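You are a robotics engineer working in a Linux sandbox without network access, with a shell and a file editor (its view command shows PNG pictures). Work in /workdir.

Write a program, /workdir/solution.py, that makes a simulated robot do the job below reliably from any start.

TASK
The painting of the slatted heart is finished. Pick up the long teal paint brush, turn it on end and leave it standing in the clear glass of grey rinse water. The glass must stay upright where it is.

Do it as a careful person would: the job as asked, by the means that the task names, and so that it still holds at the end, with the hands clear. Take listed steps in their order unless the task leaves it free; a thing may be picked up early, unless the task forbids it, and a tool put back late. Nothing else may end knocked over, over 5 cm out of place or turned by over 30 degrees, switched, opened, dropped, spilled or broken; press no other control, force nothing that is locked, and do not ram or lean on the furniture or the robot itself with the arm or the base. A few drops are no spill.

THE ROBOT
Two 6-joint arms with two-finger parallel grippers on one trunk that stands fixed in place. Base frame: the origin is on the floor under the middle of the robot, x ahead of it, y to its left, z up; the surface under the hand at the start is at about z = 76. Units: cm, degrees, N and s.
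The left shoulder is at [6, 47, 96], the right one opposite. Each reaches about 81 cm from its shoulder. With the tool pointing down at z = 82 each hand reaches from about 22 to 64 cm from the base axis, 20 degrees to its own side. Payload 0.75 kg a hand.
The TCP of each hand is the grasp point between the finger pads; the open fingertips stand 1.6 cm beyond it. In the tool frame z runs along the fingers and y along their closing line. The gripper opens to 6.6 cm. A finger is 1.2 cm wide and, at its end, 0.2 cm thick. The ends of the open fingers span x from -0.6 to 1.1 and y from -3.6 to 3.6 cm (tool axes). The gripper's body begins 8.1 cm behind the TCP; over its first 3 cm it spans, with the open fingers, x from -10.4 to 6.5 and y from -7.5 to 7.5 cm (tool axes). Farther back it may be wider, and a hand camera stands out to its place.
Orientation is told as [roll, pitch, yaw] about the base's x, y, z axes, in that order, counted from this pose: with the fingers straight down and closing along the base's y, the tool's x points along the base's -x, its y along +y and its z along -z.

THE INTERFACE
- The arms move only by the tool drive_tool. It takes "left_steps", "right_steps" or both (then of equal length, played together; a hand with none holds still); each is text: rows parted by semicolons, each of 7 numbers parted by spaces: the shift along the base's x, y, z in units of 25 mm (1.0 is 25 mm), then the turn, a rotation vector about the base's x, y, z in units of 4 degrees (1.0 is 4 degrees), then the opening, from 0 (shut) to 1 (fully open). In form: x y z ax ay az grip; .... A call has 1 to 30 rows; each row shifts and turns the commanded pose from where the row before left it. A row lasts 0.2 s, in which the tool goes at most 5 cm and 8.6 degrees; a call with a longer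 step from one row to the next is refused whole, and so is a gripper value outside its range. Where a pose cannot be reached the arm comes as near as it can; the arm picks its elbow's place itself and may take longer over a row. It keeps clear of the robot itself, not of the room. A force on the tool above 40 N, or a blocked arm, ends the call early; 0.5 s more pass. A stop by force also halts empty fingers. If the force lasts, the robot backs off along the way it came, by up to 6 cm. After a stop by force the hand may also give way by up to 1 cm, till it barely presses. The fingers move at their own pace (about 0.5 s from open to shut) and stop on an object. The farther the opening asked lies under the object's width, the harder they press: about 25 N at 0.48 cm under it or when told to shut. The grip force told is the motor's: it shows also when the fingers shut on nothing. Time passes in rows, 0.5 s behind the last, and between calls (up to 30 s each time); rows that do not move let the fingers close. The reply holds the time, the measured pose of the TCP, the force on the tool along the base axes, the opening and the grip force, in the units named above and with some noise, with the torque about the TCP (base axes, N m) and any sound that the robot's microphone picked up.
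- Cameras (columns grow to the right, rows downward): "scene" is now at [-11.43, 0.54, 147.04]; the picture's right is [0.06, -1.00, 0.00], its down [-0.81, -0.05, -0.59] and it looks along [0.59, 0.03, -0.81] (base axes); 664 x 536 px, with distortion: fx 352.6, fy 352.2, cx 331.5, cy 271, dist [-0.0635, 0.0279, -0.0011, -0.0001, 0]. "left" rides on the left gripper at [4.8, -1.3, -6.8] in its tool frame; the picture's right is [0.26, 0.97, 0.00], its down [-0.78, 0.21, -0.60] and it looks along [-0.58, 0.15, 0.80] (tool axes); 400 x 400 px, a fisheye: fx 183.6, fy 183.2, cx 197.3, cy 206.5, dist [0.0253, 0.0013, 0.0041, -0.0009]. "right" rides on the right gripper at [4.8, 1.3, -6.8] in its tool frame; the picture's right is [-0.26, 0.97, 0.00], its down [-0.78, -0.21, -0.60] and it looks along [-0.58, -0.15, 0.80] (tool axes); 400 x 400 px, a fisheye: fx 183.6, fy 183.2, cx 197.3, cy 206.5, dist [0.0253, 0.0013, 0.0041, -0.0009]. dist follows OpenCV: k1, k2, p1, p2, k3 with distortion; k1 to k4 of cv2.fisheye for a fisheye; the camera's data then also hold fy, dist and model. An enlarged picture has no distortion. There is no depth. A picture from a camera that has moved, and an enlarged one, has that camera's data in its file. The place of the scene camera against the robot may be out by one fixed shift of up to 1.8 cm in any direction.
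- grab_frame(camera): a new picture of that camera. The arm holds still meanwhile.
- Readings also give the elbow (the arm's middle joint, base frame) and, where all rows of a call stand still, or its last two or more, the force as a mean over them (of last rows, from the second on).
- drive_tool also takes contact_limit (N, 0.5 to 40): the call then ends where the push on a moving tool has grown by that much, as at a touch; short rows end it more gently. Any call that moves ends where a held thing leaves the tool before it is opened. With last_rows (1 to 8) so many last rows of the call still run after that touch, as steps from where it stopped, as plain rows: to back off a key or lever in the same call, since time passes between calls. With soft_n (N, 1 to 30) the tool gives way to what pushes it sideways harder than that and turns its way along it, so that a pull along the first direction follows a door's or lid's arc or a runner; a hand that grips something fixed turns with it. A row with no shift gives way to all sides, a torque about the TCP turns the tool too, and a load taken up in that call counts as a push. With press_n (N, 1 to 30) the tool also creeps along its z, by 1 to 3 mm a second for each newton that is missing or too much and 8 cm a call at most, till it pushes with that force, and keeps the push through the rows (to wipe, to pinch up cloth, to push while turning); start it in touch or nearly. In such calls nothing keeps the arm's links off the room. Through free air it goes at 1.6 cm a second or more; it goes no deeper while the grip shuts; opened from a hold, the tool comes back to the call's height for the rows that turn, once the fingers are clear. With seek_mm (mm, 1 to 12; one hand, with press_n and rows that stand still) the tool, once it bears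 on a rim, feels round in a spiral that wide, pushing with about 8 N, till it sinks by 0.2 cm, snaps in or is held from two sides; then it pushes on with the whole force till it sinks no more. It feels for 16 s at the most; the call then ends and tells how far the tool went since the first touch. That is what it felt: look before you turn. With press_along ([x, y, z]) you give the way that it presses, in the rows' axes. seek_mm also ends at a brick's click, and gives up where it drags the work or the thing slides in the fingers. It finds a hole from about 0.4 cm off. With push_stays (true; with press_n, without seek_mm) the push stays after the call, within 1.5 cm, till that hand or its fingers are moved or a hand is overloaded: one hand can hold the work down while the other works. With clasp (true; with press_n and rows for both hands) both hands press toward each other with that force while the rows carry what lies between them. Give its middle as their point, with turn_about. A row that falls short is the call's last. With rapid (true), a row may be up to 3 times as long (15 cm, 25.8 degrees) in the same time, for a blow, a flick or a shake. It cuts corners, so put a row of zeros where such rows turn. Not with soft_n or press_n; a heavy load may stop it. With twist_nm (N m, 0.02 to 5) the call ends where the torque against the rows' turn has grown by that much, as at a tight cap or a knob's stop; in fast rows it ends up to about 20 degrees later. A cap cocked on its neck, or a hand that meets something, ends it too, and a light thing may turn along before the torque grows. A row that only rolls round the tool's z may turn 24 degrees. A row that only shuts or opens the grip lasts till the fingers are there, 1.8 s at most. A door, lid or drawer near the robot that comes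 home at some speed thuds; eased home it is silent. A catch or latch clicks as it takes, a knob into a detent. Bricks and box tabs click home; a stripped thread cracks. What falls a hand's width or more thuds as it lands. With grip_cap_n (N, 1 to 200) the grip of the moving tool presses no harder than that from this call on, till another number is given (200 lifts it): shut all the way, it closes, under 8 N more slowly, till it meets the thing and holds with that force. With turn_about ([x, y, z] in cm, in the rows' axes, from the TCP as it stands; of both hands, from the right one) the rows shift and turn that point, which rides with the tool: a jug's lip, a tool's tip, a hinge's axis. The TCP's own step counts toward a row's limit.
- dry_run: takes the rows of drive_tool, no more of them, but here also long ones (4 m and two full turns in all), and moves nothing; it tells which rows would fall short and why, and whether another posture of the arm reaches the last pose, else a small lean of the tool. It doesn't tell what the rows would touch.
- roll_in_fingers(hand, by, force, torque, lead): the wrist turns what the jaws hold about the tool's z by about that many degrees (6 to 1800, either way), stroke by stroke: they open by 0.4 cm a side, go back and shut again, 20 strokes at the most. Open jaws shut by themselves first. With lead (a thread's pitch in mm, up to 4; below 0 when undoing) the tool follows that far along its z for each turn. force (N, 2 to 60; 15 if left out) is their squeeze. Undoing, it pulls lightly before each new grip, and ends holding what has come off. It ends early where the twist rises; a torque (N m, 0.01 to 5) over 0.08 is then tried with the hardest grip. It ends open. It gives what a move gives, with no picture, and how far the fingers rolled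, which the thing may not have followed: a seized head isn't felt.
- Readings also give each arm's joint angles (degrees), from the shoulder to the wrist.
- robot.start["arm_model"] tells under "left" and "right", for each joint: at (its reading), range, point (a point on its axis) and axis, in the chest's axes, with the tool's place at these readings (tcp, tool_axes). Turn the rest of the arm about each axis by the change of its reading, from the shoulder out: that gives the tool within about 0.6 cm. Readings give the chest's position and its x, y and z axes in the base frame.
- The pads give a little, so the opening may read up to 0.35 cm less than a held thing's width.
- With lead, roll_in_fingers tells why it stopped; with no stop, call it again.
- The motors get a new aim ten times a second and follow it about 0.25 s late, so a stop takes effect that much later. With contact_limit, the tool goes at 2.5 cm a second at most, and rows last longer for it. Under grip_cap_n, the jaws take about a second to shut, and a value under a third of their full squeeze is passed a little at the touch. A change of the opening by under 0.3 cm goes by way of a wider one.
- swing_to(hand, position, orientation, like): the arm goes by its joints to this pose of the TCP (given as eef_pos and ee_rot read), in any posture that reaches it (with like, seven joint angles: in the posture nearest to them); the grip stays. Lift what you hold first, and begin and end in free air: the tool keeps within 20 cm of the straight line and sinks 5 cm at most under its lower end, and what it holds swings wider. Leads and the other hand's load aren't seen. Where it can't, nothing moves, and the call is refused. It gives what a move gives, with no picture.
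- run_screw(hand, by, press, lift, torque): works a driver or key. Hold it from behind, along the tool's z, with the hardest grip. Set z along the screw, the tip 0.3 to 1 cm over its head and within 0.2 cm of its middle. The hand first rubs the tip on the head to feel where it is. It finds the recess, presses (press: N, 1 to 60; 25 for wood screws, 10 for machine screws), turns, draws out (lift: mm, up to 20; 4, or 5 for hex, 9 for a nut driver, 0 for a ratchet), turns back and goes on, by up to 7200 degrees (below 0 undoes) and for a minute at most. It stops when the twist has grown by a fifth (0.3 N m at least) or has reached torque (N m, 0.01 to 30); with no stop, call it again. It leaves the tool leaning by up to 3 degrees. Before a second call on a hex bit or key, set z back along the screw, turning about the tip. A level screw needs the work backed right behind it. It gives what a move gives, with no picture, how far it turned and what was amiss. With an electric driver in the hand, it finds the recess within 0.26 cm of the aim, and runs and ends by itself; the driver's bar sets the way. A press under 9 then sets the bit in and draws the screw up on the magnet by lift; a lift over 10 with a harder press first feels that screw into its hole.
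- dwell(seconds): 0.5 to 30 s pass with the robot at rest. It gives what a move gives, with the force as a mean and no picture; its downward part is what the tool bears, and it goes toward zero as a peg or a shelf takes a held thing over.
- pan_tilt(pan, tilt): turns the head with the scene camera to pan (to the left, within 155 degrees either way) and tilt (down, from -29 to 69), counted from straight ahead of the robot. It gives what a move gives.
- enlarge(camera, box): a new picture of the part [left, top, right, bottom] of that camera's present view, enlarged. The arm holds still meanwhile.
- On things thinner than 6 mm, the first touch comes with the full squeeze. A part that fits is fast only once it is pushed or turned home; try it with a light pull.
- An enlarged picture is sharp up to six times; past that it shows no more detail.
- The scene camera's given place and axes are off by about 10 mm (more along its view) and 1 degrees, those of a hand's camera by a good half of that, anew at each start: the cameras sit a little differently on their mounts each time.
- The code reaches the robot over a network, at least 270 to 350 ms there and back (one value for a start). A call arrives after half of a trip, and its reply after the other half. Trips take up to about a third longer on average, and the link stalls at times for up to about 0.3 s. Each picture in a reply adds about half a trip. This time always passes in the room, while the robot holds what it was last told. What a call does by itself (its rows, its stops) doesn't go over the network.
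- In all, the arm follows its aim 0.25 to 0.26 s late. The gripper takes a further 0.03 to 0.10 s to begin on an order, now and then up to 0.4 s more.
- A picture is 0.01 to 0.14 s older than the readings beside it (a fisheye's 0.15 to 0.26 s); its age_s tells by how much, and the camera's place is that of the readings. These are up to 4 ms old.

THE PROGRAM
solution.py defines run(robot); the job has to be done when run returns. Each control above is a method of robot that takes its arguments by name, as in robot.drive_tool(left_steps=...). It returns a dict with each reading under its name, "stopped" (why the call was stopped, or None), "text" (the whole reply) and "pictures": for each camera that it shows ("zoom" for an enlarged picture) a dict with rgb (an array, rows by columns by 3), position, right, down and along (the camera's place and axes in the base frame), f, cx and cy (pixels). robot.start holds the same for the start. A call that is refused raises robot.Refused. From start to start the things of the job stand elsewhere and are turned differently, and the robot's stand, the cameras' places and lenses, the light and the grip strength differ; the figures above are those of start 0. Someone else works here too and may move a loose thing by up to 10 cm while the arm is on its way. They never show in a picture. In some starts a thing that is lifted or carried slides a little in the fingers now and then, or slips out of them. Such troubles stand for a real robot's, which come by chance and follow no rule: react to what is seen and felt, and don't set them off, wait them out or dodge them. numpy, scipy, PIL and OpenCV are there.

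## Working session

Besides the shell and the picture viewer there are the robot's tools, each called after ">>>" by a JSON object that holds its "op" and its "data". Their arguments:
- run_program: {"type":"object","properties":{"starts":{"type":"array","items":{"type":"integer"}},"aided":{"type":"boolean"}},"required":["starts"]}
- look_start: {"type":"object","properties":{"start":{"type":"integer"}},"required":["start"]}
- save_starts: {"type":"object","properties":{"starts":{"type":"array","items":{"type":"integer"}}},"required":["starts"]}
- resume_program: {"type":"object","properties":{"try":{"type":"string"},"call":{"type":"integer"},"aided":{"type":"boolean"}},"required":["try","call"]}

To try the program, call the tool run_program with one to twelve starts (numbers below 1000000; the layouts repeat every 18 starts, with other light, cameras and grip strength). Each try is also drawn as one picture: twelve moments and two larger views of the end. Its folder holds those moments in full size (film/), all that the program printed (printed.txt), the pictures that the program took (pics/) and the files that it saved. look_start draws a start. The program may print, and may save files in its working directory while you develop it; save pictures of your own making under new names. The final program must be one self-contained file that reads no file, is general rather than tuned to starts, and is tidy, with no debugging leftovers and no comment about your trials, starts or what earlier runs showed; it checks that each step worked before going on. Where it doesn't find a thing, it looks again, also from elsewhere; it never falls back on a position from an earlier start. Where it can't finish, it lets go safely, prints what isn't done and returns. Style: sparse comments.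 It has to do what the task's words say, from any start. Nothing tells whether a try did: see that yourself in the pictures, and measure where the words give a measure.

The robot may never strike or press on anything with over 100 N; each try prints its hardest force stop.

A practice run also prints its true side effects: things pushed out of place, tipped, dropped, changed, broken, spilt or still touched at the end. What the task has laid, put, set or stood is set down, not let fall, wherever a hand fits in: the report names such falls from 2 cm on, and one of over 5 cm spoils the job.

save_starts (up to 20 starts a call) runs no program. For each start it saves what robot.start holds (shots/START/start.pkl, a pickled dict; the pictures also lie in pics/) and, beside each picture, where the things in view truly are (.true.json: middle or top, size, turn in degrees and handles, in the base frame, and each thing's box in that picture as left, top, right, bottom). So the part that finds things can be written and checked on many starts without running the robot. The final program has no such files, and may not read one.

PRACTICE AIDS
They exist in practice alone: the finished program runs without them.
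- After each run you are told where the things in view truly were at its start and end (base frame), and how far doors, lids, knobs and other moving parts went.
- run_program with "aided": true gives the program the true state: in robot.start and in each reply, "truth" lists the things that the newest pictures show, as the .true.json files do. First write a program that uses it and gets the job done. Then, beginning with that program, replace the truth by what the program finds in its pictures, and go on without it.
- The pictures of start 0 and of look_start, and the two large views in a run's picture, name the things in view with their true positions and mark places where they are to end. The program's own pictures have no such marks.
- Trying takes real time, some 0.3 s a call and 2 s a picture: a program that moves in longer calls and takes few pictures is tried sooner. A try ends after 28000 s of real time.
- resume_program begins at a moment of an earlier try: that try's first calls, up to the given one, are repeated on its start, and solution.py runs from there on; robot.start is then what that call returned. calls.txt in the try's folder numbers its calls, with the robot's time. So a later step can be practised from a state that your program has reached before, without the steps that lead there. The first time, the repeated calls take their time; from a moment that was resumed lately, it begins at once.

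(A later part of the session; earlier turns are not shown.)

```bash
cd /workdir; ls; cat runs/025_start17/log.txt | head -120
```

```text
dev
dev_backup1
pics
runs
shots
solution.py
start0
[0 0s] travel left rise 0 room [5.0, 5.0, 5.0, 5.0, 5.0] [[29, 26, 113], [30, 29, 111], [31, 33, 109], [32, 36, 108], [33, 40, 106]] [ 14.56 -15.17 106.16   0.01  89.06  14.53]
[1 3s]    mv left [ 33.09  40.04 106.04] lag [0.09 0.04 0.04] [-0.  1. -0.] F [12.5, -3.6, 6.9] w 6.58 0.1 [14, -14, 105, 0, 90, 14] 
[1 3s] travel right rise 0 room [5.0, 5.0, 5.0, 5.0, 5.0] [[29, -13, 109], [30, -20, 108], [31, -27, 107], [32, -33, 107], [33, -40, 106]] [ 14.52 -15.16 106.13   0.02  89.07  14.46]
[2 6s]    mv right [ 33.06 -39.72 106.45] lag [0.06 0.28 0.45] [1. 1. 0.] F [13.1, 3.8, 7.7] w 6.6 0.1 [14, -14, 105, 1, 90, 14] 
[4 8s] survey brush [ 30.52 -11.41  76.4 ] 68 20.6 glass [35.   31.82 85.1 ] ([31.7, -13.2, 76.4], 70.0) [35.5, 29.5, 80.6]
[4 8s] plan ('left', Grip(pitch=-12, roll=-13, length=13), np.True_) 7.5
[4 8s] forced (Grip(pitch=0, roll=0, length=15.5), False)
[4 8s] travel right rise 0 room [5.0, 5.0, 5.0, 5.0, 5.0] [[32, -35, 103], [32, -30, 100], [31, -25, 97], [30, -20, 94], [29, -15, 92]] [ 54.28  12.68 101.54   0.02  65.73 165.99]
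[5 18s]    mv right [ 28.93 -15.24  92.06] lag [-0.28 -0.54  0.41] [-2. -0.  0.] F [-7.0, -12.6, -0.7] w 4.63 0.1 [55, 12, 101, -2, 68, 167] 
[6 18s] hand look [ 32.56 -13.75  76.4 ] 69.0 score 20.7 True lateral 2.84 ([31.7, -13.2, 76.4], 70.0)
[7 20s]    mv right [ 31.44 -16.59  84.18] lag [-0.13 -0.07  0.94] [-1. -1. -0.] F [2.5, 3.8, 5.9] w 3.98 0.0 [50, 19, 108, 0, 51, 161] 
[8 21s]    mv right [ 31.26 -16.94  83.66] lag [-0.16  0.05  0.95] [-1. -1.  0.] F [1.6, 3.7, 5.6] w 3.98 0.1 [50, 20, 109, 0, 51, 160] 
[9 21s] hand look [ 32.58 -13.4   76.4 ] 68.9 score 17.5 True lateral -0.05 ([31.7, -13.2, 76.4], 70.0)
[10 23s]    mv right [ 31.27 -17.11  79.97] lag [-0.18 -0.35  0.87] [-2. -0. -0.] F [0.0, -2.5, 5.3] w 3.33 0.1 [50, 25, 110, 0, 47, 161] 
[11 24s]    mv right [ 31.37 -16.72  79.91] lag [-0.11 -0.36  0.73] [-2. -0.  0.] F [0.2, -1.9, 5.0] w 3.33 0.1 [50, 25, 110, 0, 46, 161] 
[12 26s]    mv right [ 31.44 -16.55  78.85] lag [-0.04 -0.19  0.88] [-1. -1.  0.] F [2.7, 2.3, 5.6] w 3.33 0.0 [50, 26, 110, 0, 44, 161] 
[13 28s]    mv right [ 31.41 -16.53  78.53] lag [-0.07 -0.17  0.91] [-1. -1.  0.] F [3.5, 1.8, 5.4] w 3.33 0.0 [50, 27, 110, 0, 43, 161] 
[14 29s]    mv right [ 31.4  -16.55  78.16] lag [-0.08 -0.19  0.89] [-1. -1.  0.] F [3.5, 2.5, 5.6] w 3.33 0.1 [50, 27, 110, 0, 43, 161] 
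[15 30s]    mv right [ 31.39 -16.54  77.84] lag [-0.09 -0.18  0.92] [-1. -1.  0.] F [3.7, 3.3, 6.5] w 3.33 0.1 [50, 28, 110, 0, 42, 161] 
[16 31s]    mv right [ 31.42 -16.57  77.58] lag [-0.06 -0.21  1.01] [-1. -1.  0.] F [3.0, 1.4, 12.3] w 3.27 0.1 [50, 28, 110, 0, 42, 161] 
[17 33s]    mv right [ 31.44 -16.57  77.58] lag [-0.04 -0.21  1.36] [-1. -1.  0.] F [0.0, -1.9, 21.2] w 3.32 0.1 [50, 28, 110, 0, 42, 161] 
[18 34s]    mv right [ 31.44 -16.57  77.58] lag [-0.04 -0.21  1.11] [-1. -1.  0.] F [0.1, -2.0, 16.0] w 3.33 0.4 [50, 28, 110, 0, 42, 161] 
[19 34s] hand look [ 32.32 -14.2   76.4 ] 68.8 score 16.0 False lateral -0.04 ([31.7, -13.2, 76.4], 70.0)
[20 36s]    mv right [ 30.72 -16.26  77.57] lag [-0.76  0.1   1.1 ] [-1.  0.  1.] F [-6.1, 1.5, 18.3] w 1.73 4.1 [51, 28, 110, 1, 42, 161] 
[21 37s]    mv right [ 30.91 -16.2   77.54] lag [-0.57  0.16  1.07] [-1. -1.  0.] F [-4.9, 1.6, 14.0] w 0.69 28.9 [51, 28, 110, 0, 42, 161] 
[22 39s]    mv right [ 30.63 -17.21  80.74] lag [-0.85 -0.85 -0.73] [-3.  1.  0.] F [-2.3, -2.8, -10.2] w 0.68 29.1 [50, 23, 110, 0, 49, 161] 
[23 42s]    mv right [ 31.45 -16.4  104.76] lag [-0.03 -0.04 -0.84] [-3.  1.  0.] F [-1.5, -1.5, -10.4] w 0.68 29.4 [50, 9, 81, 0, 92, 161] 
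[23 42s] travel right rise 0 room [5.0, 5.0, 5.0, 5.0, 5.0] [[35, -15, 104], [38, -13, 102], [40, -11, 100], [43, -9, 98], [45, -8, 96]] [ 45.29  43.25  41.78  -0.07  93.41 -89.73]
[24 50s]    mv right [ 41.53 -10.25  99.19] lag [-0.26 -0.17  0.22] [ 0.  1. -0.] F [-19.0, -17.9, -8.0] w 0.68 29.3 [45, 33, 54, 2, 93, -20] 
[25 54s]    mv right [44.82 -7.88 96.62] lag [-0.12 -0.2   0.24] [-1.  2. -0.] F [-23.8, -23.4, -9.1] w 0.68 28.8 [45, 46, 37, 1, 98, -90] 
[26 58s]    mv right [35.33  2.23 81.78] lag [ 0.02 -0.46  0.63] [-1.  1.  0.] F [4.8, 7.6, 5.2] w 0.68 28.8 [59, 57, 44, 1, 80, -77] 
[27 61s]    mv right [35.25  2.29 78.71] lag [-0.06 -0.4   0.62] [-1.  2.  0.] F [5.6, 8.6, 5.6] w 0.68 28.8 [59, 59, 46, 1, 77, -77] 
[28 62s]    mv right [35.25  2.28 78.38] lag [-0.06 -0.41  0.64] [-1.  2.  0.] F [4.5, 6.3, 4.3] w 0.68 28.6 [59, 59, 46, 1, 76, -77] 
[29 63s]    mv right [35.23  2.32 78.13] lag [-0.08 -0.37  0.74] [-1.  2.  0.] F [2.3, 3.5, 5.6] w 0.68 29.4 [59, 60, 46, 1, 76, -76] 
[30 64s]    mv right [35.19  2.31 77.78] lag [-0.12 -0.38  0.74] [-1.  2.  0.] F [0.8, -1.3, 4.8] w 0.68 28.9 [59, 60, 46, 1, 76, -76] 
[31 66s]    mv right [35.21  2.35 77.56] lag [-0.1  -0.34  0.87] [-1.  1.  0.] F [3.1, 4.2, 8.0] w 0.68 29.0 [59, 60, 46, 1, 75, -76] 
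[32 67s]    mv right [35.23  2.37 77.55] lag [-0.08 -0.32  1.21] [-0.  1.  0.] F [1.5, -0.3, 11.1] w 0.68 28.5 [59, 60, 46, 1, 75, -76] 
[33 68s]    mv right [35.23  2.4  77.55] lag [-0.08 -0.29  0.96] [-0.  1.  0.] F [-4.5, -9.4, 8.1] w 0.68 28.9 [59, 60, 46, 1, 75, -76] 
[34 70s]    mv right [35.24  2.4  77.53] lag [-0.07 -0.29  0.94] [-0.  1.  0.] F [5.0, 7.3, 0.1] w 2.66 0.1 [59, 60, 46, 1, 75, -76] 
[35 71s]    mv right [35.24  2.39 77.53] lag [-0.07 -0.3   0.94] [-0.  1.  0.] F [4.5, 7.1, 0.6] w 2.66 0.1 [59, 60, 46, 1, 75, -76] 
[36 75s]    mv right [ 33.97   0.44 102.44] lag [ 0.07  0.14 -2.05] [-3.  3.  0.] F [-2.1, -4.2, -9.1] w 2.66 0.1 [59, 43, 30, 1, 103, -76] 
[37 77s]    mv right [ 34.04   0.48 102.45] lag [ 0.14  0.18 -2.04] [-3.  3.  0.] F [2.4, 4.0, 0.9] w 6.6 0.0 [59, 43, 30, 1, 102, -76] 
[37 77s] travel right rise 0 room [5.0, 5.0, 5.0, 5.0, 5.0] [[34, -8, 105], [34, -16, 105], [34, -24, 105], [33, -32, 106], [33, -40, 106]] [ 14.52 -15.16 106.13   0.02  89.07  14.46]
[38 83s]    mv right [ 33.02 -39.88 106.51] lag [0.02 0.12 0.51] [1. 1. 0.] F [12.4, 3.1, 7.7] w 6.6 0.1 [14, -14, 105, 1, 91, 14] 
[39 83s] survey brush [37.69  1.17 76.4 ] -44 20.6 glass [36.86 30.08 85.1 ] ([36.6, 1.3, 76.4], -44.0) [35.5, 29.5, 80.6]
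[39 83s] plan ('left', Grip(pitch=0, roll=0, length=15.5), np.True_) 1.2
[39 83s] travel left rise 0 room [5.0, 5.0, 5.0, 5.0, 5.0] [[34, 33, 103], [34, 25, 100], [34, 18, 97], [35, 11, 95], [35, 4, 92]] [  56.09   36.56   62.86   -0.01   80.54 -164.25]
[40 93s]    mv left [34.45 13.32 95.18] lag [-0.29  0.66 -0.04] [2. 1. 0.] F [-10.6, 12.6, -1.4] w 4.6 0.1 [50, 23, 80, 0, 84, -120] 
[41 96s]    mv left [34.96  4.11 91.54] lag [-0.18  0.47 -0.11] [2. 1. 0.] F [-11.2, 18.4, -2.0] w 4.6 0.0 [56, 37, 62, 0, 82, -164] 
[42 96s] hand look [36.73  0.69 76.4 ] -47.4 score 20.5 True lateral 1.03 ([36.6, 1.3, 76.4], -44.0)
[43 98s]    mv left [34.4  3.2 84.1] lag [-0.05  0.41  0.34] [1. 0. 1.] F [1.8, -2.6, 4.7] w 4.01 0.0 [57, 41, 71, 0, 68, -169] 
[44 99s]    mv left [34.21  3.24 83.58] lag [-0.09  0.41  0.27] [1. 0. 0.] F [1.3, -2.5, 6.7] w 4.01 0.1 [57, 41, 71, 0, 68, -169] 
[45 99s] hand look [36.48  0.79 76.4 ] -47.6 score 17.5 True lateral -0.01 ([36.6, 1.3, 76.4], -44.0)
[46 101s]    mv left [34.    3.25 80.11] lag [-0.1   0.29  0.32] [1. 0. 0.] F [2.0, -2.7, 5.6] w 3.3 0.1 [58, 44, 73, -1, 63, -169] 
[47 103s]    mv left [33.96  3.25 78.63] lag [-0.14  0.29  0.23] [1. 0. 0.] F [2.0, -1.5, 5.6] w 3.3 0.1 [58, 45, 73, -1, 61, -169] 
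[48 104s]    mv left [33.9   3.34 78.24] lag [-0.2   0.38  0.19] [1. 0. 0.] F [-1.0, 1.2, 3.8] w 3.3 0.0 [58, 46, 74, -1, 61, -169] 
[49 106s]    mv left [33.92  3.31 77.98] lag [-0.18  0.35  0.28] [1. 0. 0.] F [1.1, -1.0, 4.4] w 3.3 0.0 [58, 46, 74, -1, 60, -169] 
[50 107s]    mv left [33.89  3.33 77.51] lag [-0.21  0.37  0.16] [1. 0. 0.] F [0.1, -0.6, 5.8] w 3.3 0.1 [58, 46, 74, -1, 60, -169] 
[51 108s]    mv left [33.92  3.33 77.39] lag [-0.18  0.37  0.39] [1. 0. 0.] F [0.1, 0.1, 9.1] w 3.3 0.2 [58, 46, 74, -1, 60, -169] 
[52 110s]    mv left [33.92  3.32 77.39] lag [-0.18  0.36  0.74] [1. 0. 0.] F [-2.9, 4.9, 13.7] w 3.28 0.1 [58, 46, 74, -1, 60, -169] 
[53 111s]    mv left [33.92  3.32 77.39] lag [-0.18  0.36  0.49] [1. 0. 0.] F [-3.6, 6.2, 12.3] w 3.3 0.5 [58, 46, 74, -1, 60, -169] 
[54 111s] hand look [37.16 -0.11 76.4 ] -48.0 score 15.8 False lateral -0.1 ([36.6, 1.3, 76.4], -44.0)
[55 113s]    mv left [34.34  3.68 77.37] lag [0.24 0.72 0.47] [ 2. -0.  1.] F [-11.6, 19.7, 9.6] w 1.68 1.4 [57, 46, 74, -1, 60, -169] 
[56 114s]    mv left [34.36  3.68 77.37] lag [0.26 0.72 0.47] [ 2. -0.  0.] F [-2.0, 8.4, 9.1] w 0.64 29.0 [57, 46, 74, -1, 60, -169] 
[57 116s]    mv left [33.46  4.1  79.51] lag [-0.64  1.14 -2.39] [4. 2. 0.] F [-1.0, 0.6, -9.1] w 0.63 28.9 [58, 45, 73, -1, 66, -169] 
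[58 120s]    mv left [ 33.51   3.72 102.48] lag [ 0.06 -0.26 -2.41] [4. 2. 0.] F [0.6, -1.2, -8.5] w 0.63 28.6 [58, 33, 48, -1, 98, -170] 
[58 120s] travel right rise 0 room [5.0, 5.0, 5.0, 4.5, -1.2] [[34, -31, 105], [34, -22, 105], [35, -13, 104], [35, -5, 104], [36, 4, 103]] [ 48.76  27.27  67.99  41.41  58.78 -63.33]
[59 126s]    mv right [ 35.88  -0.01 104.09] lag [ 0.09 -4.13  0.63] [-5.  5. -4.] F [-11.9, -18.8, -3.6] w 6.6 0.1 [46, 22, 72, 38, 63, -57] 
[59 126s] travel right rise 0 room [5.0, 5.0, 5.0, 5.0, 5.0] [[35, -8, 104], [35, -16, 105], [34, -24, 105], [34, -32, 106], [33, -40, 106]] [ 14.52 -15.16 106.13   0.02  89.07  14.46]
[60 132s]    mv right [ 32.97 -39.11 106.07] lag [-0.03  0.89  0.07] [-0.  0.  2.] F [13.1, 3.9, 4.0] w 6.6 0.0 [16, -15, 106, 0, 89, 15] 
[60 132s] travel left rise 0 room [5.0, 5.0, 5.0, 5.0, 4.4] [[36, 6, 103], [38, 8, 102], [41, 10, 100], [43, 11, 98], [45, 13, 97]] [ 40.6   34.21  57.47  -0.04  88.32 -94.43]
[61 137s]    mv left [45.05 13.45 96.63] lag [-0.27  0.14  0.04] [ 0.  1. -0.] F [0.5, -1.8, 4.8] w 0.62 29.4 [40, 35, 56, 0, 90, -95] 
[62 140s]    mv left [35.29  3.69 81.47] lag [-0.02  0.38  0.32] [ 0.  1. -0.] F [2.1, -3.2, 5.3] w 0.6 29.7 [56, 44, 70, 1, 67, -80] 
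[63 142s]    mv left [35.13  3.68 78.7 ] lag [-0.18  0.37  0.31] [ 0.  1. -0.] F [2.0, -2.2, 6.1] w 0.6 29.4 [56, 46, 71, 1, 64, -80] 
[64 144s]    mv left [35.1   3.76 78.23] lag [-0.21  0.45  0.19] [ 1.  1. -0.] F [-2.2, 3.1, 5.6] w 0.6 28.8 [56, 47, 71, 1, 64, -80] 
[65 145s]    mv left [35.13  3.71 77.89] lag [-0.18  0.4   0.2 ] [ 0.  1. -0.] F [0.7, -2.3, 5.9] w 0.6 29.0 [56, 47, 71, 1, 63, -80] 
[66 146s]    mv left [35.1   3.74 77.48] lag [-0.21  0.43  0.14] [ 1.  1. -0.] F [-2.0, 2.9, 5.3] w 0.6 29.6 [56, 48, 71, 1, 63, -80] 
[67 148s]    mv left [35.12  3.72 77.44] lag [-0.19  0.41  0.45] [1. 1. 0.] F [1.2, -1.7, 11.6] w 0.6 28.9 [56, 48, 71, 1, 63, -80] 
[68 149s]    mv left [35.13  3.7  77.44] lag [-0.18  0.39  0.2 ] [1. 1. 0.] F [-2.4, 1.4, 8.8] w 0.6 29.4 [56, 48, 71, 1, 62, -80] 
[69 150s]    mv left [34.97  3.84 77.43] lag [-0.34  0.53  0.19] [1. 2. 0.] F [-4.2, 6.4, 11.6] w 2.44 0.0 [56, 48, 71, 1, 63, -79] 
[70 152s]    mv left [34.97  3.85 77.43] lag [-0.34  0.54  0.19] [1. 2. 0.] F [-4.9, 7.0, 11.3] w 2.45 0.0 [56, 48, 71, 1, 63, -79] 
[71 155s]    mv left [ 34.48   4.51 102.61] lag [ 0.08 -0.17 -2.42] [ 3.  3. -0.] F [0.5, -1.9, -8.8] w 2.62 0.1 [56, 33, 49, 1, 98, -79] 
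[72 157s]    mv left [ 34.5    4.53 102.73] lag [ 0.1  -0.15 -2.3 ] [ 3.  3. -0.] F [5.5, -9.4, -1.9] w 6.6 0.1 [56, 32, 49, 1, 98, -79] 
[72 157s] travel left rise 0 room [5.0, 5.0, 5.0, 5.0, 5.0] [[34, 12, 105], [34, 19, 105], [34, 26, 106], [33, 33, 106], [33, 40, 106]] [ 14.56 -15.17 106.16   0.01  89.06  14.53]
[73 163s]    mv left [ 33.11  40.05 105.62] lag [ 0.11  0.05 -0.38] [-0.  1. -0.] F [13.4, -2.3, 5.8] w 6.6 0.1 [14, -14, 106, 0, 89, 14] 
[74 163s] survey brush [37.95  7.47 76.4 ] 46 20.1 glass [35.76 29.8  85.1 ] ([38.0, 7.5, 76.4], 47.0) [35.5, 29.5, 80.6]
[74 163s] plan ('left', Grip(pitch=0, roll=0, length=15.5), np.True_) 1.2
[74 163s] travel left rise 0 room [5.0, 5.0, 5.0, 5.0, 5.0] [[34, 33, 103], [34, 26, 100], [35, 19, 97], [35, 12, 95], [36, 5, 92]] [ 54.99  34.65  66.21  -0.04  79.16 -78.7 ]
[75 171s]    mv left [35.11  5.56 91.57] lag [-0.39  0.66 -0.08] [1. 2. 0.] F [-10.2, 16.1, -0.2] w 4.6 0.0 [55, 34, 67, 1, 81, -79] 
[76 171s] hand look [38.01  6.18 76.4 ] 44.3 score 20.7 True lateral 1.62 ([38.0, 7.5, 76.4], 47.0)
[77 173s]    mv left [35.81  3.31 84.  ] lag [-0.04  0.27  0.27] [1. 1. 0.] F [1.6, -0.1, 5.0] w 3.98 0.0 [56, 42, 68, 0, 69, -80] 
[78 174s]    mv left [35.42  3.72 83.15] lag [-0.09  0.28 -0.23] [1. 2. 0.] F [4.3, -6.2, 3.9] w 3.98 0.1 [56, 42, 70, 0, 68, -80] 
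[79 174s] hand look [37.8   6.37 76.4 ] 44.1 score 17.0 True lateral -0.24 ([38.0, 7.5, 76.4], 47.0)
[80 176s]    mv left [35.28  3.92 80.57] lag [-0.06  0.31  0.29] [0. 1. 0.] F [2.6, -2.5, 5.5] w 3.31 0.1 [56, 44, 72, 0, 64, -80] 
[81 177s]    mv left [35.12  4.1  79.86] lag [-0.2   0.51  0.1 ] [ 1.  1. -0.] F [-6.0, 10.2, 3.8] w 3.31 0.1 [56, 44, 73, 0, 63, -80] 
[82 179s]    mv left [35.13  3.96 78.78] lag [-0.19  0.37  0.17] [ 0.  1. -0.] F [0.8, 0.0, 5.4] w 3.31 0.2 [56, 45, 73, 0, 62, -80] 
[83 180s]    mv left [35.12  4.   78.41] lag [-0.2   0.41  0.15] [ 1.  1. -0.] F [-0.1, 1.6, 5.6] w 3.31 0.1 [56, 46, 73, 0, 62, -80] 
[84 182s]    mv left [35.1   3.97 78.  ] lag [-0.22  0.38  0.09] [ 1.  1. -0.] F [-0.6, 1.4, 5.3] w 3.31 0.0 [56, 46, 73, 0, 61, -80] 
[85 183s]    mv left [35.11  4.   77.61] lag [-0.21  0.41  0.05] [ 1.  1. -0.] F [-0.7, 2.6, 5.3] w 3.31 0.0 [56, 47, 73, 0, 61, -80] 
[86 184s]    mv left [35.15  3.98 77.45] lag [-0.17  0.39  0.24] [ 1.  1. -0.] F [1.0, -2.6, 9.8] w 3.27 0.0 [56, 47, 73, 0, 61, -80] 
[87 185s]    mv left [35.17  3.96 77.44] lag [-0.15  0.37  0.58] [0. 1. 0.] F [0.3, -0.3, 12.9] w 3.22 0.1 [56, 47, 73, 0, 60, -80] 
[88 187s]    mv left [35.17  3.96 77.44] lag [-0.15  0.37  0.33] [0. 1. 0.] F [1.0, -1.4, 10.2] w 3.22 0.0 [56, 47, 73, 0, 60, -80] 
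[89 187s] hand look [38.44  7.31 76.4 ] 43.9 score 15.7 False lateral -0.15 ([38.0, 7.5, 76.4], 47.0)
[90 189s]    mv left [35.2   3.88 77.4 ] lag [-0.12  0.29  0.29] [ 0.  1. -0.] F [-0.3, 1.2, 6.9] w 1.64 0.7 [56, 47, 73, 0, 60, -80] 
[91 190s]    mv left [35.21  3.87 77.38] lag [-0.11  0.28  0.27] [ 0.  1. -0.] F [-5.4, 9.7, 5.0] w 0.63 29.0 [56, 47, 73, 0, 60, -80] 
[92 192s]    mv left [34.66  4.61 79.52] lag [-0.66  1.02 -2.59] [ 3.  3. -0.] F [-0.5, -0.6, -8.2] w 0.63 29.7 [56, 45, 72, 0, 66, -80] 
[93 195s]    mv left [ 34.58   4.66 102.54] lag [-0.01 -0.02 -2.3 ] [ 3.  3. -0.] F [2.5, -5.5, -6.3] w 0.63 29.5 [56, 32, 50, 0, 97, -80] 
[93 195s] travel right rise 5 room [5.0, 5.0, 5.0, 5.0, -0.5] [[34, -31, 108], [34, -23, 110], [35, -14, 109], [35, -5, 107], [36, 3, 103]] [ 48.14  25.27  71.24  42.14  58.26 -64.84]
[94 201s]    mv right [ 35.02   0.84 104.16] lag [-0.55 -2.25  0.7 ] [-3.  2. -3.] F [-12.9, -17.1, -4.4] w 6.6 0.1 [47, 21, 75, 40, 60, -61] 
[94 201s] travel right rise 5 room [5.0, 5.0, 5.0, 5.0, 5.0] [[35, -7, 107], [34, -15, 110], [34, -24, 110], [34, -32, 109], [33, -40, 106]] [ 14.52 -15.16 106.13   0.02  89.07  14.46]
[95 207s]    mv right [ 33.24 -39.31 106.57] lag [0.24 0.69 0.57] [-1. -1.  2.] F [10.4, 2.8, 5.0] w 6.6 0.0 [16, -15, 105, -1, 90, 14] 
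[95 207s] travel left rise 0 room [5.0, 5.0, 5.0, 5.0, 3.8] [[37, 6, 103], [39, 8, 102], [41, 10, 100], [43, 12, 98], [45, 13, 97]] [ 40.6   34.21  57.47  -0.04  88.32 -94.43]
[96 210s]    mv left [45.07 13.42 96.81] lag [-0.25  0.11  0.22] [ 1.  1. -0.] F [-1.7, 1.2, 4.5] w 0.64 28.8 [41, 35, 56, 0, 90, -95] 
[97 214s]    mv left [35.32  3.69 81.37] lag [0.01 0.38 0.22] [ 1.  1. -0.] F [3.3, -2.6, 5.2] w 0.63 28.8 [56, 44, 69, 1, 68, -80] 
[98 216s]    mv left [35.25  3.7  78.58] lag [-0.06  0.39  0.09] [ 1.  1. -0.] F [2.6, -3.4, 5.6] w 0.63 28.4 [56, 47, 70, 1, 64, -80] 
[99 217s]    mv left [35.22  3.73 78.13] lag [-0.09  0.42 -0.01] [1. 1. 0.] F [1.8, -1.5, 5.6] w 0.63 28.3 [56, 47, 70, 1, 64, -80] 
[100 219s]    mv left [35.2   3.72 77.82] lag [-0.11  0.41  0.03] [1. 1. 0.] F [-0.8, 2.8, 4.9] w 0.63 29.3 [56, 48, 70, 1, 63, -80] 
[101 220s]    mv left [35.19  3.69 77.6 ] lag [-0.12  0.38  0.16] [1. 1. 0.] F [1.3, -3.5, 5.6] w 0.63 29.6 [56, 48, 71, 1, 63, -80] 
[102 221s]    mv left [35.23  3.68 77.38] lag [-0.08  0.37  0.29] [0. 1. 0.] F [2.0, -2.0, 8.8] w 0.63 29.0 [56, 48, 71, 1, 62, -80] 
[103 222s]    mv left [35.24  3.67 77.37] lag [-0.07  0.36  0.63] [0. 1. 0.] F [-1.6, 1.9, 13.6] w 0.63 29.2 [56, 48, 71, 1, 62, -80] 
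```

```bash
cd /workdir/dev; cat job.py
```

```text
class Job:
    def __init__(self, robot):
        self.robot = robot
        self.readings = dict(robot.start)
        self.arms = [Arm(robot, self.readings, name) for name in ("left", "right")]
        self.arm, self.free = self.arms
        self.scene = self.overview = View(robot.start["pictures"]["scene"])
        self.scene_error = np.zeros(3)
        self.glass = self.brush = self.grip = self.placing = self.watcher = None
        self.lookouts, self.tried = [], []

    def look(self, camera):
        view = View(self.robot.grab_frame(camera=camera)["pictures"][camera])
        if camera == "scene":
            view.eye -= self.scene_error
            self.scene = view
        return view

    def look_closely(self, camera, whole, point, radius):
        """An enlarged picture of what lies round a point in the camera's `whole` view."""
        middle = whole.project(point)[0]
        half = radius / whole.pixel_size(point)
        box = np.clip([middle - half, middle + half], 0, whole.size)
        if (box[1] - box[0]).min() < 20:
            return whole
        reply = self.robot.enlarge(camera=camera, box=[int(v) for v in box.ravel()])
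        view = View(reply["pictures"]["zoom"])
        view.eye = whole.eye.copy()
        return view

    def turn_head(self, pan, tilt):
        if np.abs(np.subtract(self.readings["head pan, tilt"], (pan, tilt))).max() > 2:
            self.readings.update(self.robot.pan_tilt(pan=pan, tilt=tilt))

    def travel(self, arm, goal):
        other = self.arms[arm is self.arms[0]]
        obstacles = other.balls(other.joints())
        if self.placing and not arm.hold:
            # The brush may be standing in the glass, leaning any way.
            obstacles = np.vstack([obstacles, [*self.glass, 15]])
        arm.travel(goal, self.glass, obstacles)

    def go_above(self, arm, x=33, aside=40):
        p = np.array([x, aside * np.sign(arm.chain.shoulder[1]), 106.0])
        if np.linalg.norm(arm.pose()[0] - p) > 4:
            arm.rise(104)
            self.travel(arm, arm.chain.solve(p, TOOL_DOWN))

    def table_views(self):
        """Views of the table, from the plainest to the most roundabout."""
        self.turn_head(5, 48)
        self.overview = self.look("scene")
        yield self.overview
        for x, y in product((32, 52), (-24, 0, 24)):
            yield self.look_closely("scene", self.scene, np.array([x, y, TABLE]), 26)
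        for pan in (-25, 30):
            self.turn_head(pan, 55)
            view = self.look("scene")
            self.turn_head(5, 48)
            self.scene = self.overview
            yield view
        for arm, (x, aside) in product(self.arms[::-1], ((32, 22), (30, 2), (44, 14))):
            self.go_above(arm, x, aside)
            view = self.look(arm.name)
            self.go_above(arm)
            yield view

    def survey(self):
        """Find the glass and the lying brush."""
        for arm in self.arms:
            self.go_above(arm)
        brush = glass = None
        for view in self.table_views():
            brush = brush or find_brush(view, np.array([42, 0, LYING]), UP, 55)
            if glass is None and (rim := find_rim(view, np.array([42, 5, RIM]), 42, view.fisheye)):
                glass = view.onto_plane(rim[0], RIM * UP, UP)
            if brush and glass is not None:
                break
        else:
            raise Setback(f"the {'glass' if brush else 'brush'} is not to be seen")
        if not self.brush or np.linalg.norm(brush.collar - self.brush.collar) > 2:
            self.tried = []
        self.brush, self.glass = brush, glass
        dbg_survey(self, brush)  # dbg

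    def look_down(self, leeway):
        """Correct the places of the brush and the glass by the picture of the nearing hand."""
        view, old = self.look(self.arm.name), self.brush
        seen = find_brush(view, old.collar - 6 * old.axis, UP, 20, old, least=5.0)
        dbg_brush(self, old, seen)  # dbg
        shift = seen and (seen.collar - 9 * seen.axis) - (old.collar - 9 * old.axis)
        if not seen or degrees_between(seen.axis, old.axis) > 20 or np.linalg.norm(shift) > leeway:
            raise Setback("the brush is not where it was")
        # A small shift is the cameras' own error and holds for the glass too; a large one is a move.
        shift *= min(1, 0.4 * leeway / (np.linalg.norm(shift) + 1e-9))
        if np.linalg.norm((self.glass - view.eye)[:2]) < 20 and view.eye[2] > RIM + 8:
            if rim := find_rim(view, self.glass, 5, loose=True):
                dbg('  rim from hand', rim[0] - self.glass, view.onto_plane(rim[0], RIM * UP, UP) - self.glass, 'brush shift', shift)  # dbg
                shift = (rim[0] - self.glass) * [1, 1, 0]
        self.brush, self.glass, self.scene_error = seen, self.glass + shift, self.scene_error - shift

    def approach(self):
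        """Bring the open fingers down to the brush, looking again at each stage."""
        arm = self.arm
        p, R, q = grasp_pose(arm, self.brush, self.grip)
        arm.opening = 0.7
        self.travel(arm, arm.chain.nearest(p + 14 * UP, R, q, q[2] - 5)[2])
        for leeway, height, opening in ((7.0, 6.0, 0.6), (3.0, 2.4, 0.5)):
            self.look_down(leeway)
            p, R, q = grasp_pose(arm, self.brush, self.grip, arm.joints())
            if q is None or clearance(arm.balls(q), self.glass) < 0.3:
                raise Setback("there is no room to grip the brush this way")
            arm.opening = opening
            arm.move(p + (height + 1.5 * np.hypot(*R[2, :2])) * UP, R, tries=2, tolerance=0.35)

    def touch_table(self):
        """Feel for the table in small steps and leave the fingertips resting lightly on it."""
        arm, friction = self.arm, 6.0
        step = max(arm.height_over_table() - 1.1, 0.35)
        for _ in range(20):
            before = arm.pose()[0][2]
            arm.shift(-step * UP, speed=0.4, rest=1)
            push, step = arm.read("ft_force")[2], 0.35
            # The joints' friction reads as a push too, also while the hand sinks freely.
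            if before - arm.pose()[0][2] > 0.25:
                friction = np.clip(push, 6, 12)
            elif push > (friction + 5 if arm.height_over_table() < 1.3 else 22):
                arm.shift(0.25 * UP, rest=1)
                return
        raise Setback("the fingers did not find the table")

    def pick(self):
        arm = self.arm
        self.tried.append((arm, self.grip))
        self.approach()
        self.touch_table()
        brush, view = self.brush, self.look(arm.name)
        seen = find_brush(view, brush.collar - 9 * brush.axis, UP, 12, brush, least=4.0)
        dbg_brush(self, brush, seen)  # dbg
        p, R = arm.pose()
        if not seen or abs((p + R @ GRIP_POINT - seen.collar) @ np.cross(UP, seen.axis)) > 1.3:
            raise Setback("the brush is not between the fingers")
        arm.fingers(0.24)
        if self.grip.roll:
            # The lower finger of a tilted hand rises as it shuts, so the hand has to follow it down.
            arm.shift(-1.3 * abs(R[2, 1]) * UP, rest=1)
        for _ in range(3):
            arm.fingers(0.0)
            if arm.read("grip_force") > 9:
                break
            arm.fingers(0.24)
        if not arm.grips_something() or arm.read("grip_width") > 1.1:
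            raise Setback("the fingers missed the brush")
        arm.hold = fresh_hold(self.grip)
        arm.shift(5 * UP, speed=1.0)
        self.tried.pop()

    def held_brush(self):
        p, R = self.arm.pose()
        axis = R @ self.arm.hold.axis
        return Brush(p + R @ tip_in_tool(self.arm.hold) - COLLAR * axis, axis, 0.0, False)

    def sight(self, camera, whole, like, plane=None):
        """(view, brush) from one camera, with the view set right by the glass's rim; or None."""
        focus = 0.5 * (self.glass + like.collar - 3 * like.axis)
        radius = 12 + 0.3 * np.linalg.norm(like.collar - self.glass)
        for reach in (7, 15):
            view = self.look_closely(camera, whole, focus, radius) if reach == 7 else self.look(camera)
            rim = find_rim(view, self.glass, reach, whole.fisheye)
            if rim:
                view = view.anchored(*rim, self.glass)
                brush = find_raised_brush(view, like, plane)
                dbg_sight(self, camera, view, rim, brush)  # dbg
                if brush:
                    return view, brush
        return None

    def sights(self, like, plane=None):
        return [self.sight("scene", self.scene, like, plane),
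                self.sight(self.free.name, self.watcher, like, plane)]

    def measure(self):
        """Update the hold and the glass's place from both cameras; how many of them saw both."""
        (p, R), old = self.arm.pose(), self.arm.hold
        sights = [s for s in self.sights(self.held_brush(), R[:, 1]) if s]
        pivot = np.arctan2(old.axis[2], old.axis[0])

        def unpack(x):
            return Hold(unit([np.cos(x[0]), x[1], np.sin(x[0])]), x[2]), x[3:]

        def misses(x):
            hold, shift = unpack(x)
            axis = R @ hold.axis
            collar = p + R @ tip_in_tool(hold) - COLLAR * axis - shift
            terms = [(x[0] - pivot) / 0.7, x[1] / 0.06, (x[2] - old.length) / 1.2,
                     *shift[:2] / 4, (self.glass[2] + shift[2] - RIM) / 0.8]
            for view, brush in sights:
                along, across = sight_planes(view, brush)
                terms += [(collar - view.eye) @ along / 0.15, axis @ along / 0.02,
                          (collar - view.eye) @ across / (0.2 if brush.collar_seen else 1.0)]
            return terms

        fit = min((least_squares(misses, [pivot + more, 0, old.length, 0, 0, 0])
                   for more in (0.0, 0.9)), key=lambda f: f.cost)
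        dbg('  fit cost', round(fit.cost, 1), 'n', len(sights))  # dbg
        if fit.cost > 25:
            return 0
        self.arm.hold, shift = unpack(fit.x)
        dbg_measure(self, shift)  # dbg
        self.glass = self.glass + shift
        return len(sights)

    def post_watcher(self):
        q = plan_watching(self.free, self.arm, self.placing, self.glass, self.scene.eye, self.lookouts)
        if q is None:
            raise Setback("the free hand cannot get a view of the glass")
        self.lookouts.append(q)
        self.travel(self.free, q)
        self.watcher = self.look(self.free.name)

    def tip_error(self, height):
        p, R = self.arm.pose()
        return tip_goal(self.glass, self.placing.lean, height) - p - R @ tip_in_tool(self.arm.hold)

    def lean_error(self):
        return degrees_between(self.held_brush().axis, leaning(self.placing.lean))

    def lift_clear(self):
        self.arm.rise(RIM + self.arm.hold.length + 3)

    def hover(self):
        """Turn the brush on end and bring it over the glass."""
        arm, planned_for = self.arm, None
        self.lift_clear()
        for _ in range(10):
            moved = planned_for is None or np.linalg.norm(self.glass - planned_for) > 5
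            if moved or self.lean_error() > 8:
                placing = plan_placing(arm, arm.hold, self.glass, self.scene.eye, arm.joints())
                if placing.R is None:
                    raise Setback("the glass is out of reach with the brush held this way")
                self.placing = placing
                if moved:
                    self.lookouts, planned_for = [], self.glass
                    self.post_watcher()
                self.travel(arm, placing.hover)
            lean = self.placing.lean
            R = cv2.Rodrigues(np.cross(self.held_brush().axis, leaning(lean)))[0] @ arm.pose()[1]
            arm.move(tip_goal(self.glass, lean, HOVER - 2) - R @ tip_in_tool(arm.hold), R, tries=2)
            if self.measure() < 2:
                if self.lean_error() <= 8:
                    self.post_watcher()
            elif self.lean_error() < 4 and np.linalg.norm(self.tip_error(HOVER - 2)) < 2:
                return
        raise Setback("the brush could not be lined up with the glass")

    def lower(self):
        """Lower the bristles to the floor of the glass; False if the brush must be lined up anew."""
        arm = self.arm
        for height in (1.5, -2.5, 2.5 - GLASS_DEPTH, 0.3 - GLASS_DEPTH):
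            for _ in range(3):
                arm.move(arm.pose()[0] + self.tip_error(height), speed=0.8, tries=3)
                seen = self.measure()
                error = self.tip_error(height)
                if self.lean_error() > 9 or np.hypot(*error[:2]) > 2.5 or (height > 0 and seen < 2):
                    return False
                if np.hypot(*error[:2]) < 0.8 and error[2] > -0.5:
                    break
        return True

    def let_go(self):
        """Ease the brush onto the rim, then draw the fingers back from it."""
        arm = self.arm
        arm.hold = None
        for opening in (0.2, 0.35, 0.6, 1.0):
            if opening > arm.opening:
                arm.fingers(opening, rest=2)
        dbg_state(self, 'open')  # dbg
        _, R = arm.pose()
        arm.shift(1.2 * R[:, 1] * (R[:, 1] @ self.placing.lean), speed=0.6)
        arm.shift(12 * unit(-R[:, 2] + UP * excess(0.2 + R[2, 2])), speed=1.2)
        arm.rise(108)
        dbg_state(self, 'back')  # dbg

    def stand_brush(self):
        for _ in range(3):
            self.hover()
            if self.lower():
                return self.let_go()
            self.arm.shift(UP * excess(RIM + self.arm.hold.length + HOVER - self.arm.pose()[0][2]), speed=1.0)
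        raise Setback("the brush could not be lowered into the glass")

    def stands_in_glass(self):
        """Whether two views show the brush rising steeply from inside the rim."""
        axis = leaning(self.placing.lean, 32)
        like = Brush(self.glass + 3.2 * self.placing.lean + 3 * axis, axis, 0.0, False)
        for trial in range(4):
            if trial == 1:
                self.go_above(self.arm)
            elif trial > 1:
                self.post_watcher()
            sights = self.sights(like)
            if all(sights):
                normals = np.array([sight_planes(*s)[0] for s in sights])
                offsets = [n @ (view.eye - self.glass) for n, (view, _) in zip(normals, sights)]
                crossing = np.linalg.lstsq(normals[:, :2], offsets, rcond=None)[0]
                axis = unit(np.cross(*normals))
                dbg('final crossing', crossing.round(2), 'lean', np.degrees(np.arccos(abs(axis[2]))).round(1))  # dbg
                if np.hypot(*crossing) < RIM_RADIUS + 0.5 and abs(axis[2]) > 0.65:
                    return True
            if trial and (all(sights) or not any(sights)):
                break
        return False

    def spare_spot(self, grip):
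        """A bare place on the table from which the better placed hand can take the brush; or None."""
        taker = min(self.arms, key=lambda arm: plan_placing(
            arm, fresh_hold(PLAIN_GRIP), self.glass, self.scene.eye, arm.joints()).cost)
        best, least = None, np.inf
        for x, y, yaw in product((32, 38, 44), range(-24, 25, 6), range(0, 360, 45)):
            axis = heading(yaw)
            spot = Brush(np.array([x, y, LYING]) + 6 * axis, axis, 0.0, False)
            line = spot.collar - np.linspace(-COLLAR, BRUSH_LENGTH - COLLAR, 9)[:, None] * axis
            cost = excess(14 - np.linalg.norm((line - self.glass)[:, :2], axis=1).min())
            cost += 0.03 * np.hypot(x - MID_TABLE, y) + 0.5 * excess(28 - line[:, 0].min())
            if cost < least and is_bare_table(self.overview, spot, self.brush):
                p, R, q = grasp_pose(self.arm, spot, grip)
                if q is None:
                    continue
                high = self.arm.chain.solve(p + grip.length * (UP + axis), R)
                cost += self.arm.strain(q, self.glass) + min(0.5 * self.arm.strain(high, self.glass), 3)
                cost += min(taker.strain(grasp_pose(taker, spot, PLAIN_GRIP)[2], self.glass), RELAY_COST)
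                if cost < least:
                    best, least = spot, cost
        return best

    def lay_down(self):
        """Lay the brush on the table, on an arc about its tip in case it has turned in the fingers."""
        arm, self.placing = self.arm, None
        self.lift_clear()
        pitch = np.clip(np.degrees(np.arctan2(arm.hold.axis[2], arm.hold.axis[0])), -36, max(self.grip.pitch, 0))
        grip = Grip(pitch, 0, arm.hold.length)
        spot = self.spare_spot(grip)
        if spot is None:
            spot, grip = self.brush, self.grip
        p, R, q = grasp_pose(arm, spot, grip)
        if q is None:
            raise Setback("there is no place to lay the brush down")
        self.go_above(self.free)
        arc = [p + 3.5 * UP + grip.length * (UP * np.sin(a) + spot.axis * (1 - np.cos(a)))
               for a in np.radians(np.linspace(85, 0, 12))]
        self.travel(arm, arm.chain.nearest(arc[0], R, q, q[2] - 5)[2])
        arm.drive([(point, R) for point in arc], speed=1.5, bend=q[2] - 5)
        self.touch_table()
        arm.hold = None
        arm.fingers(0.4, rest=2)

    def free_hands(self):
        """From any state, get both hands empty, open and raised."""
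        arm = self.arm
        if arm.hold and arm.grips_something():
            self.lay_down()
        elif self.placing and np.linalg.norm((arm.pose()[0] - self.glass)[:2]) < 10:
            self.let_go()
        arm.hold = None
        if arm.opening < 1:
            arm.fingers(max(arm.opening, 0.4))
            arm.rise(104)
            arm.fingers(1.0)

    def attempt(self):
        self.free_hands()
        if self.placing and self.watcher and self.stands_in_glass():
            return
        self.placing = self.watcher = None
        self.survey()
        plan = plan_grip(self.arms, self.brush, self.glass, self.scene.eye, self.tried)
        plan = dbg_plan(self, plan)  # dbg
        if not plan:
            raise Setback("the brush lies out of reach")
        self.arm, self.grip, direct = plan
        self.free = self.arms[self.arm is self.arms[0]]
        self.pick()
        dbg_picked(self)  # dbg
        if not direct:
            raise Setback("the brush has to be laid down and gripped anew")
        self.stand_brush()
        if not self.stands_in_glass():
            self.watcher = None
            raise Setback("the brush is not seen standing in the glass")


def run(robot):
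    robot = dbg_wrap(robot)  # dbg
    job = Job(robot)
    for _ in range(10):
        try:
            job.attempt()
            print("The brush stands in the glass.")
            return
        except (Setback, robot.Refused) as trouble:
            print(f"Setback: {trouble}")
    for _ in range(3):
        try:
            job.free_hands()
            break
        except (Setback, robot.Refused) as trouble:
            print(f"Setback: {trouble}")
    print("Not done: the brush does not stand in the glass.")
```

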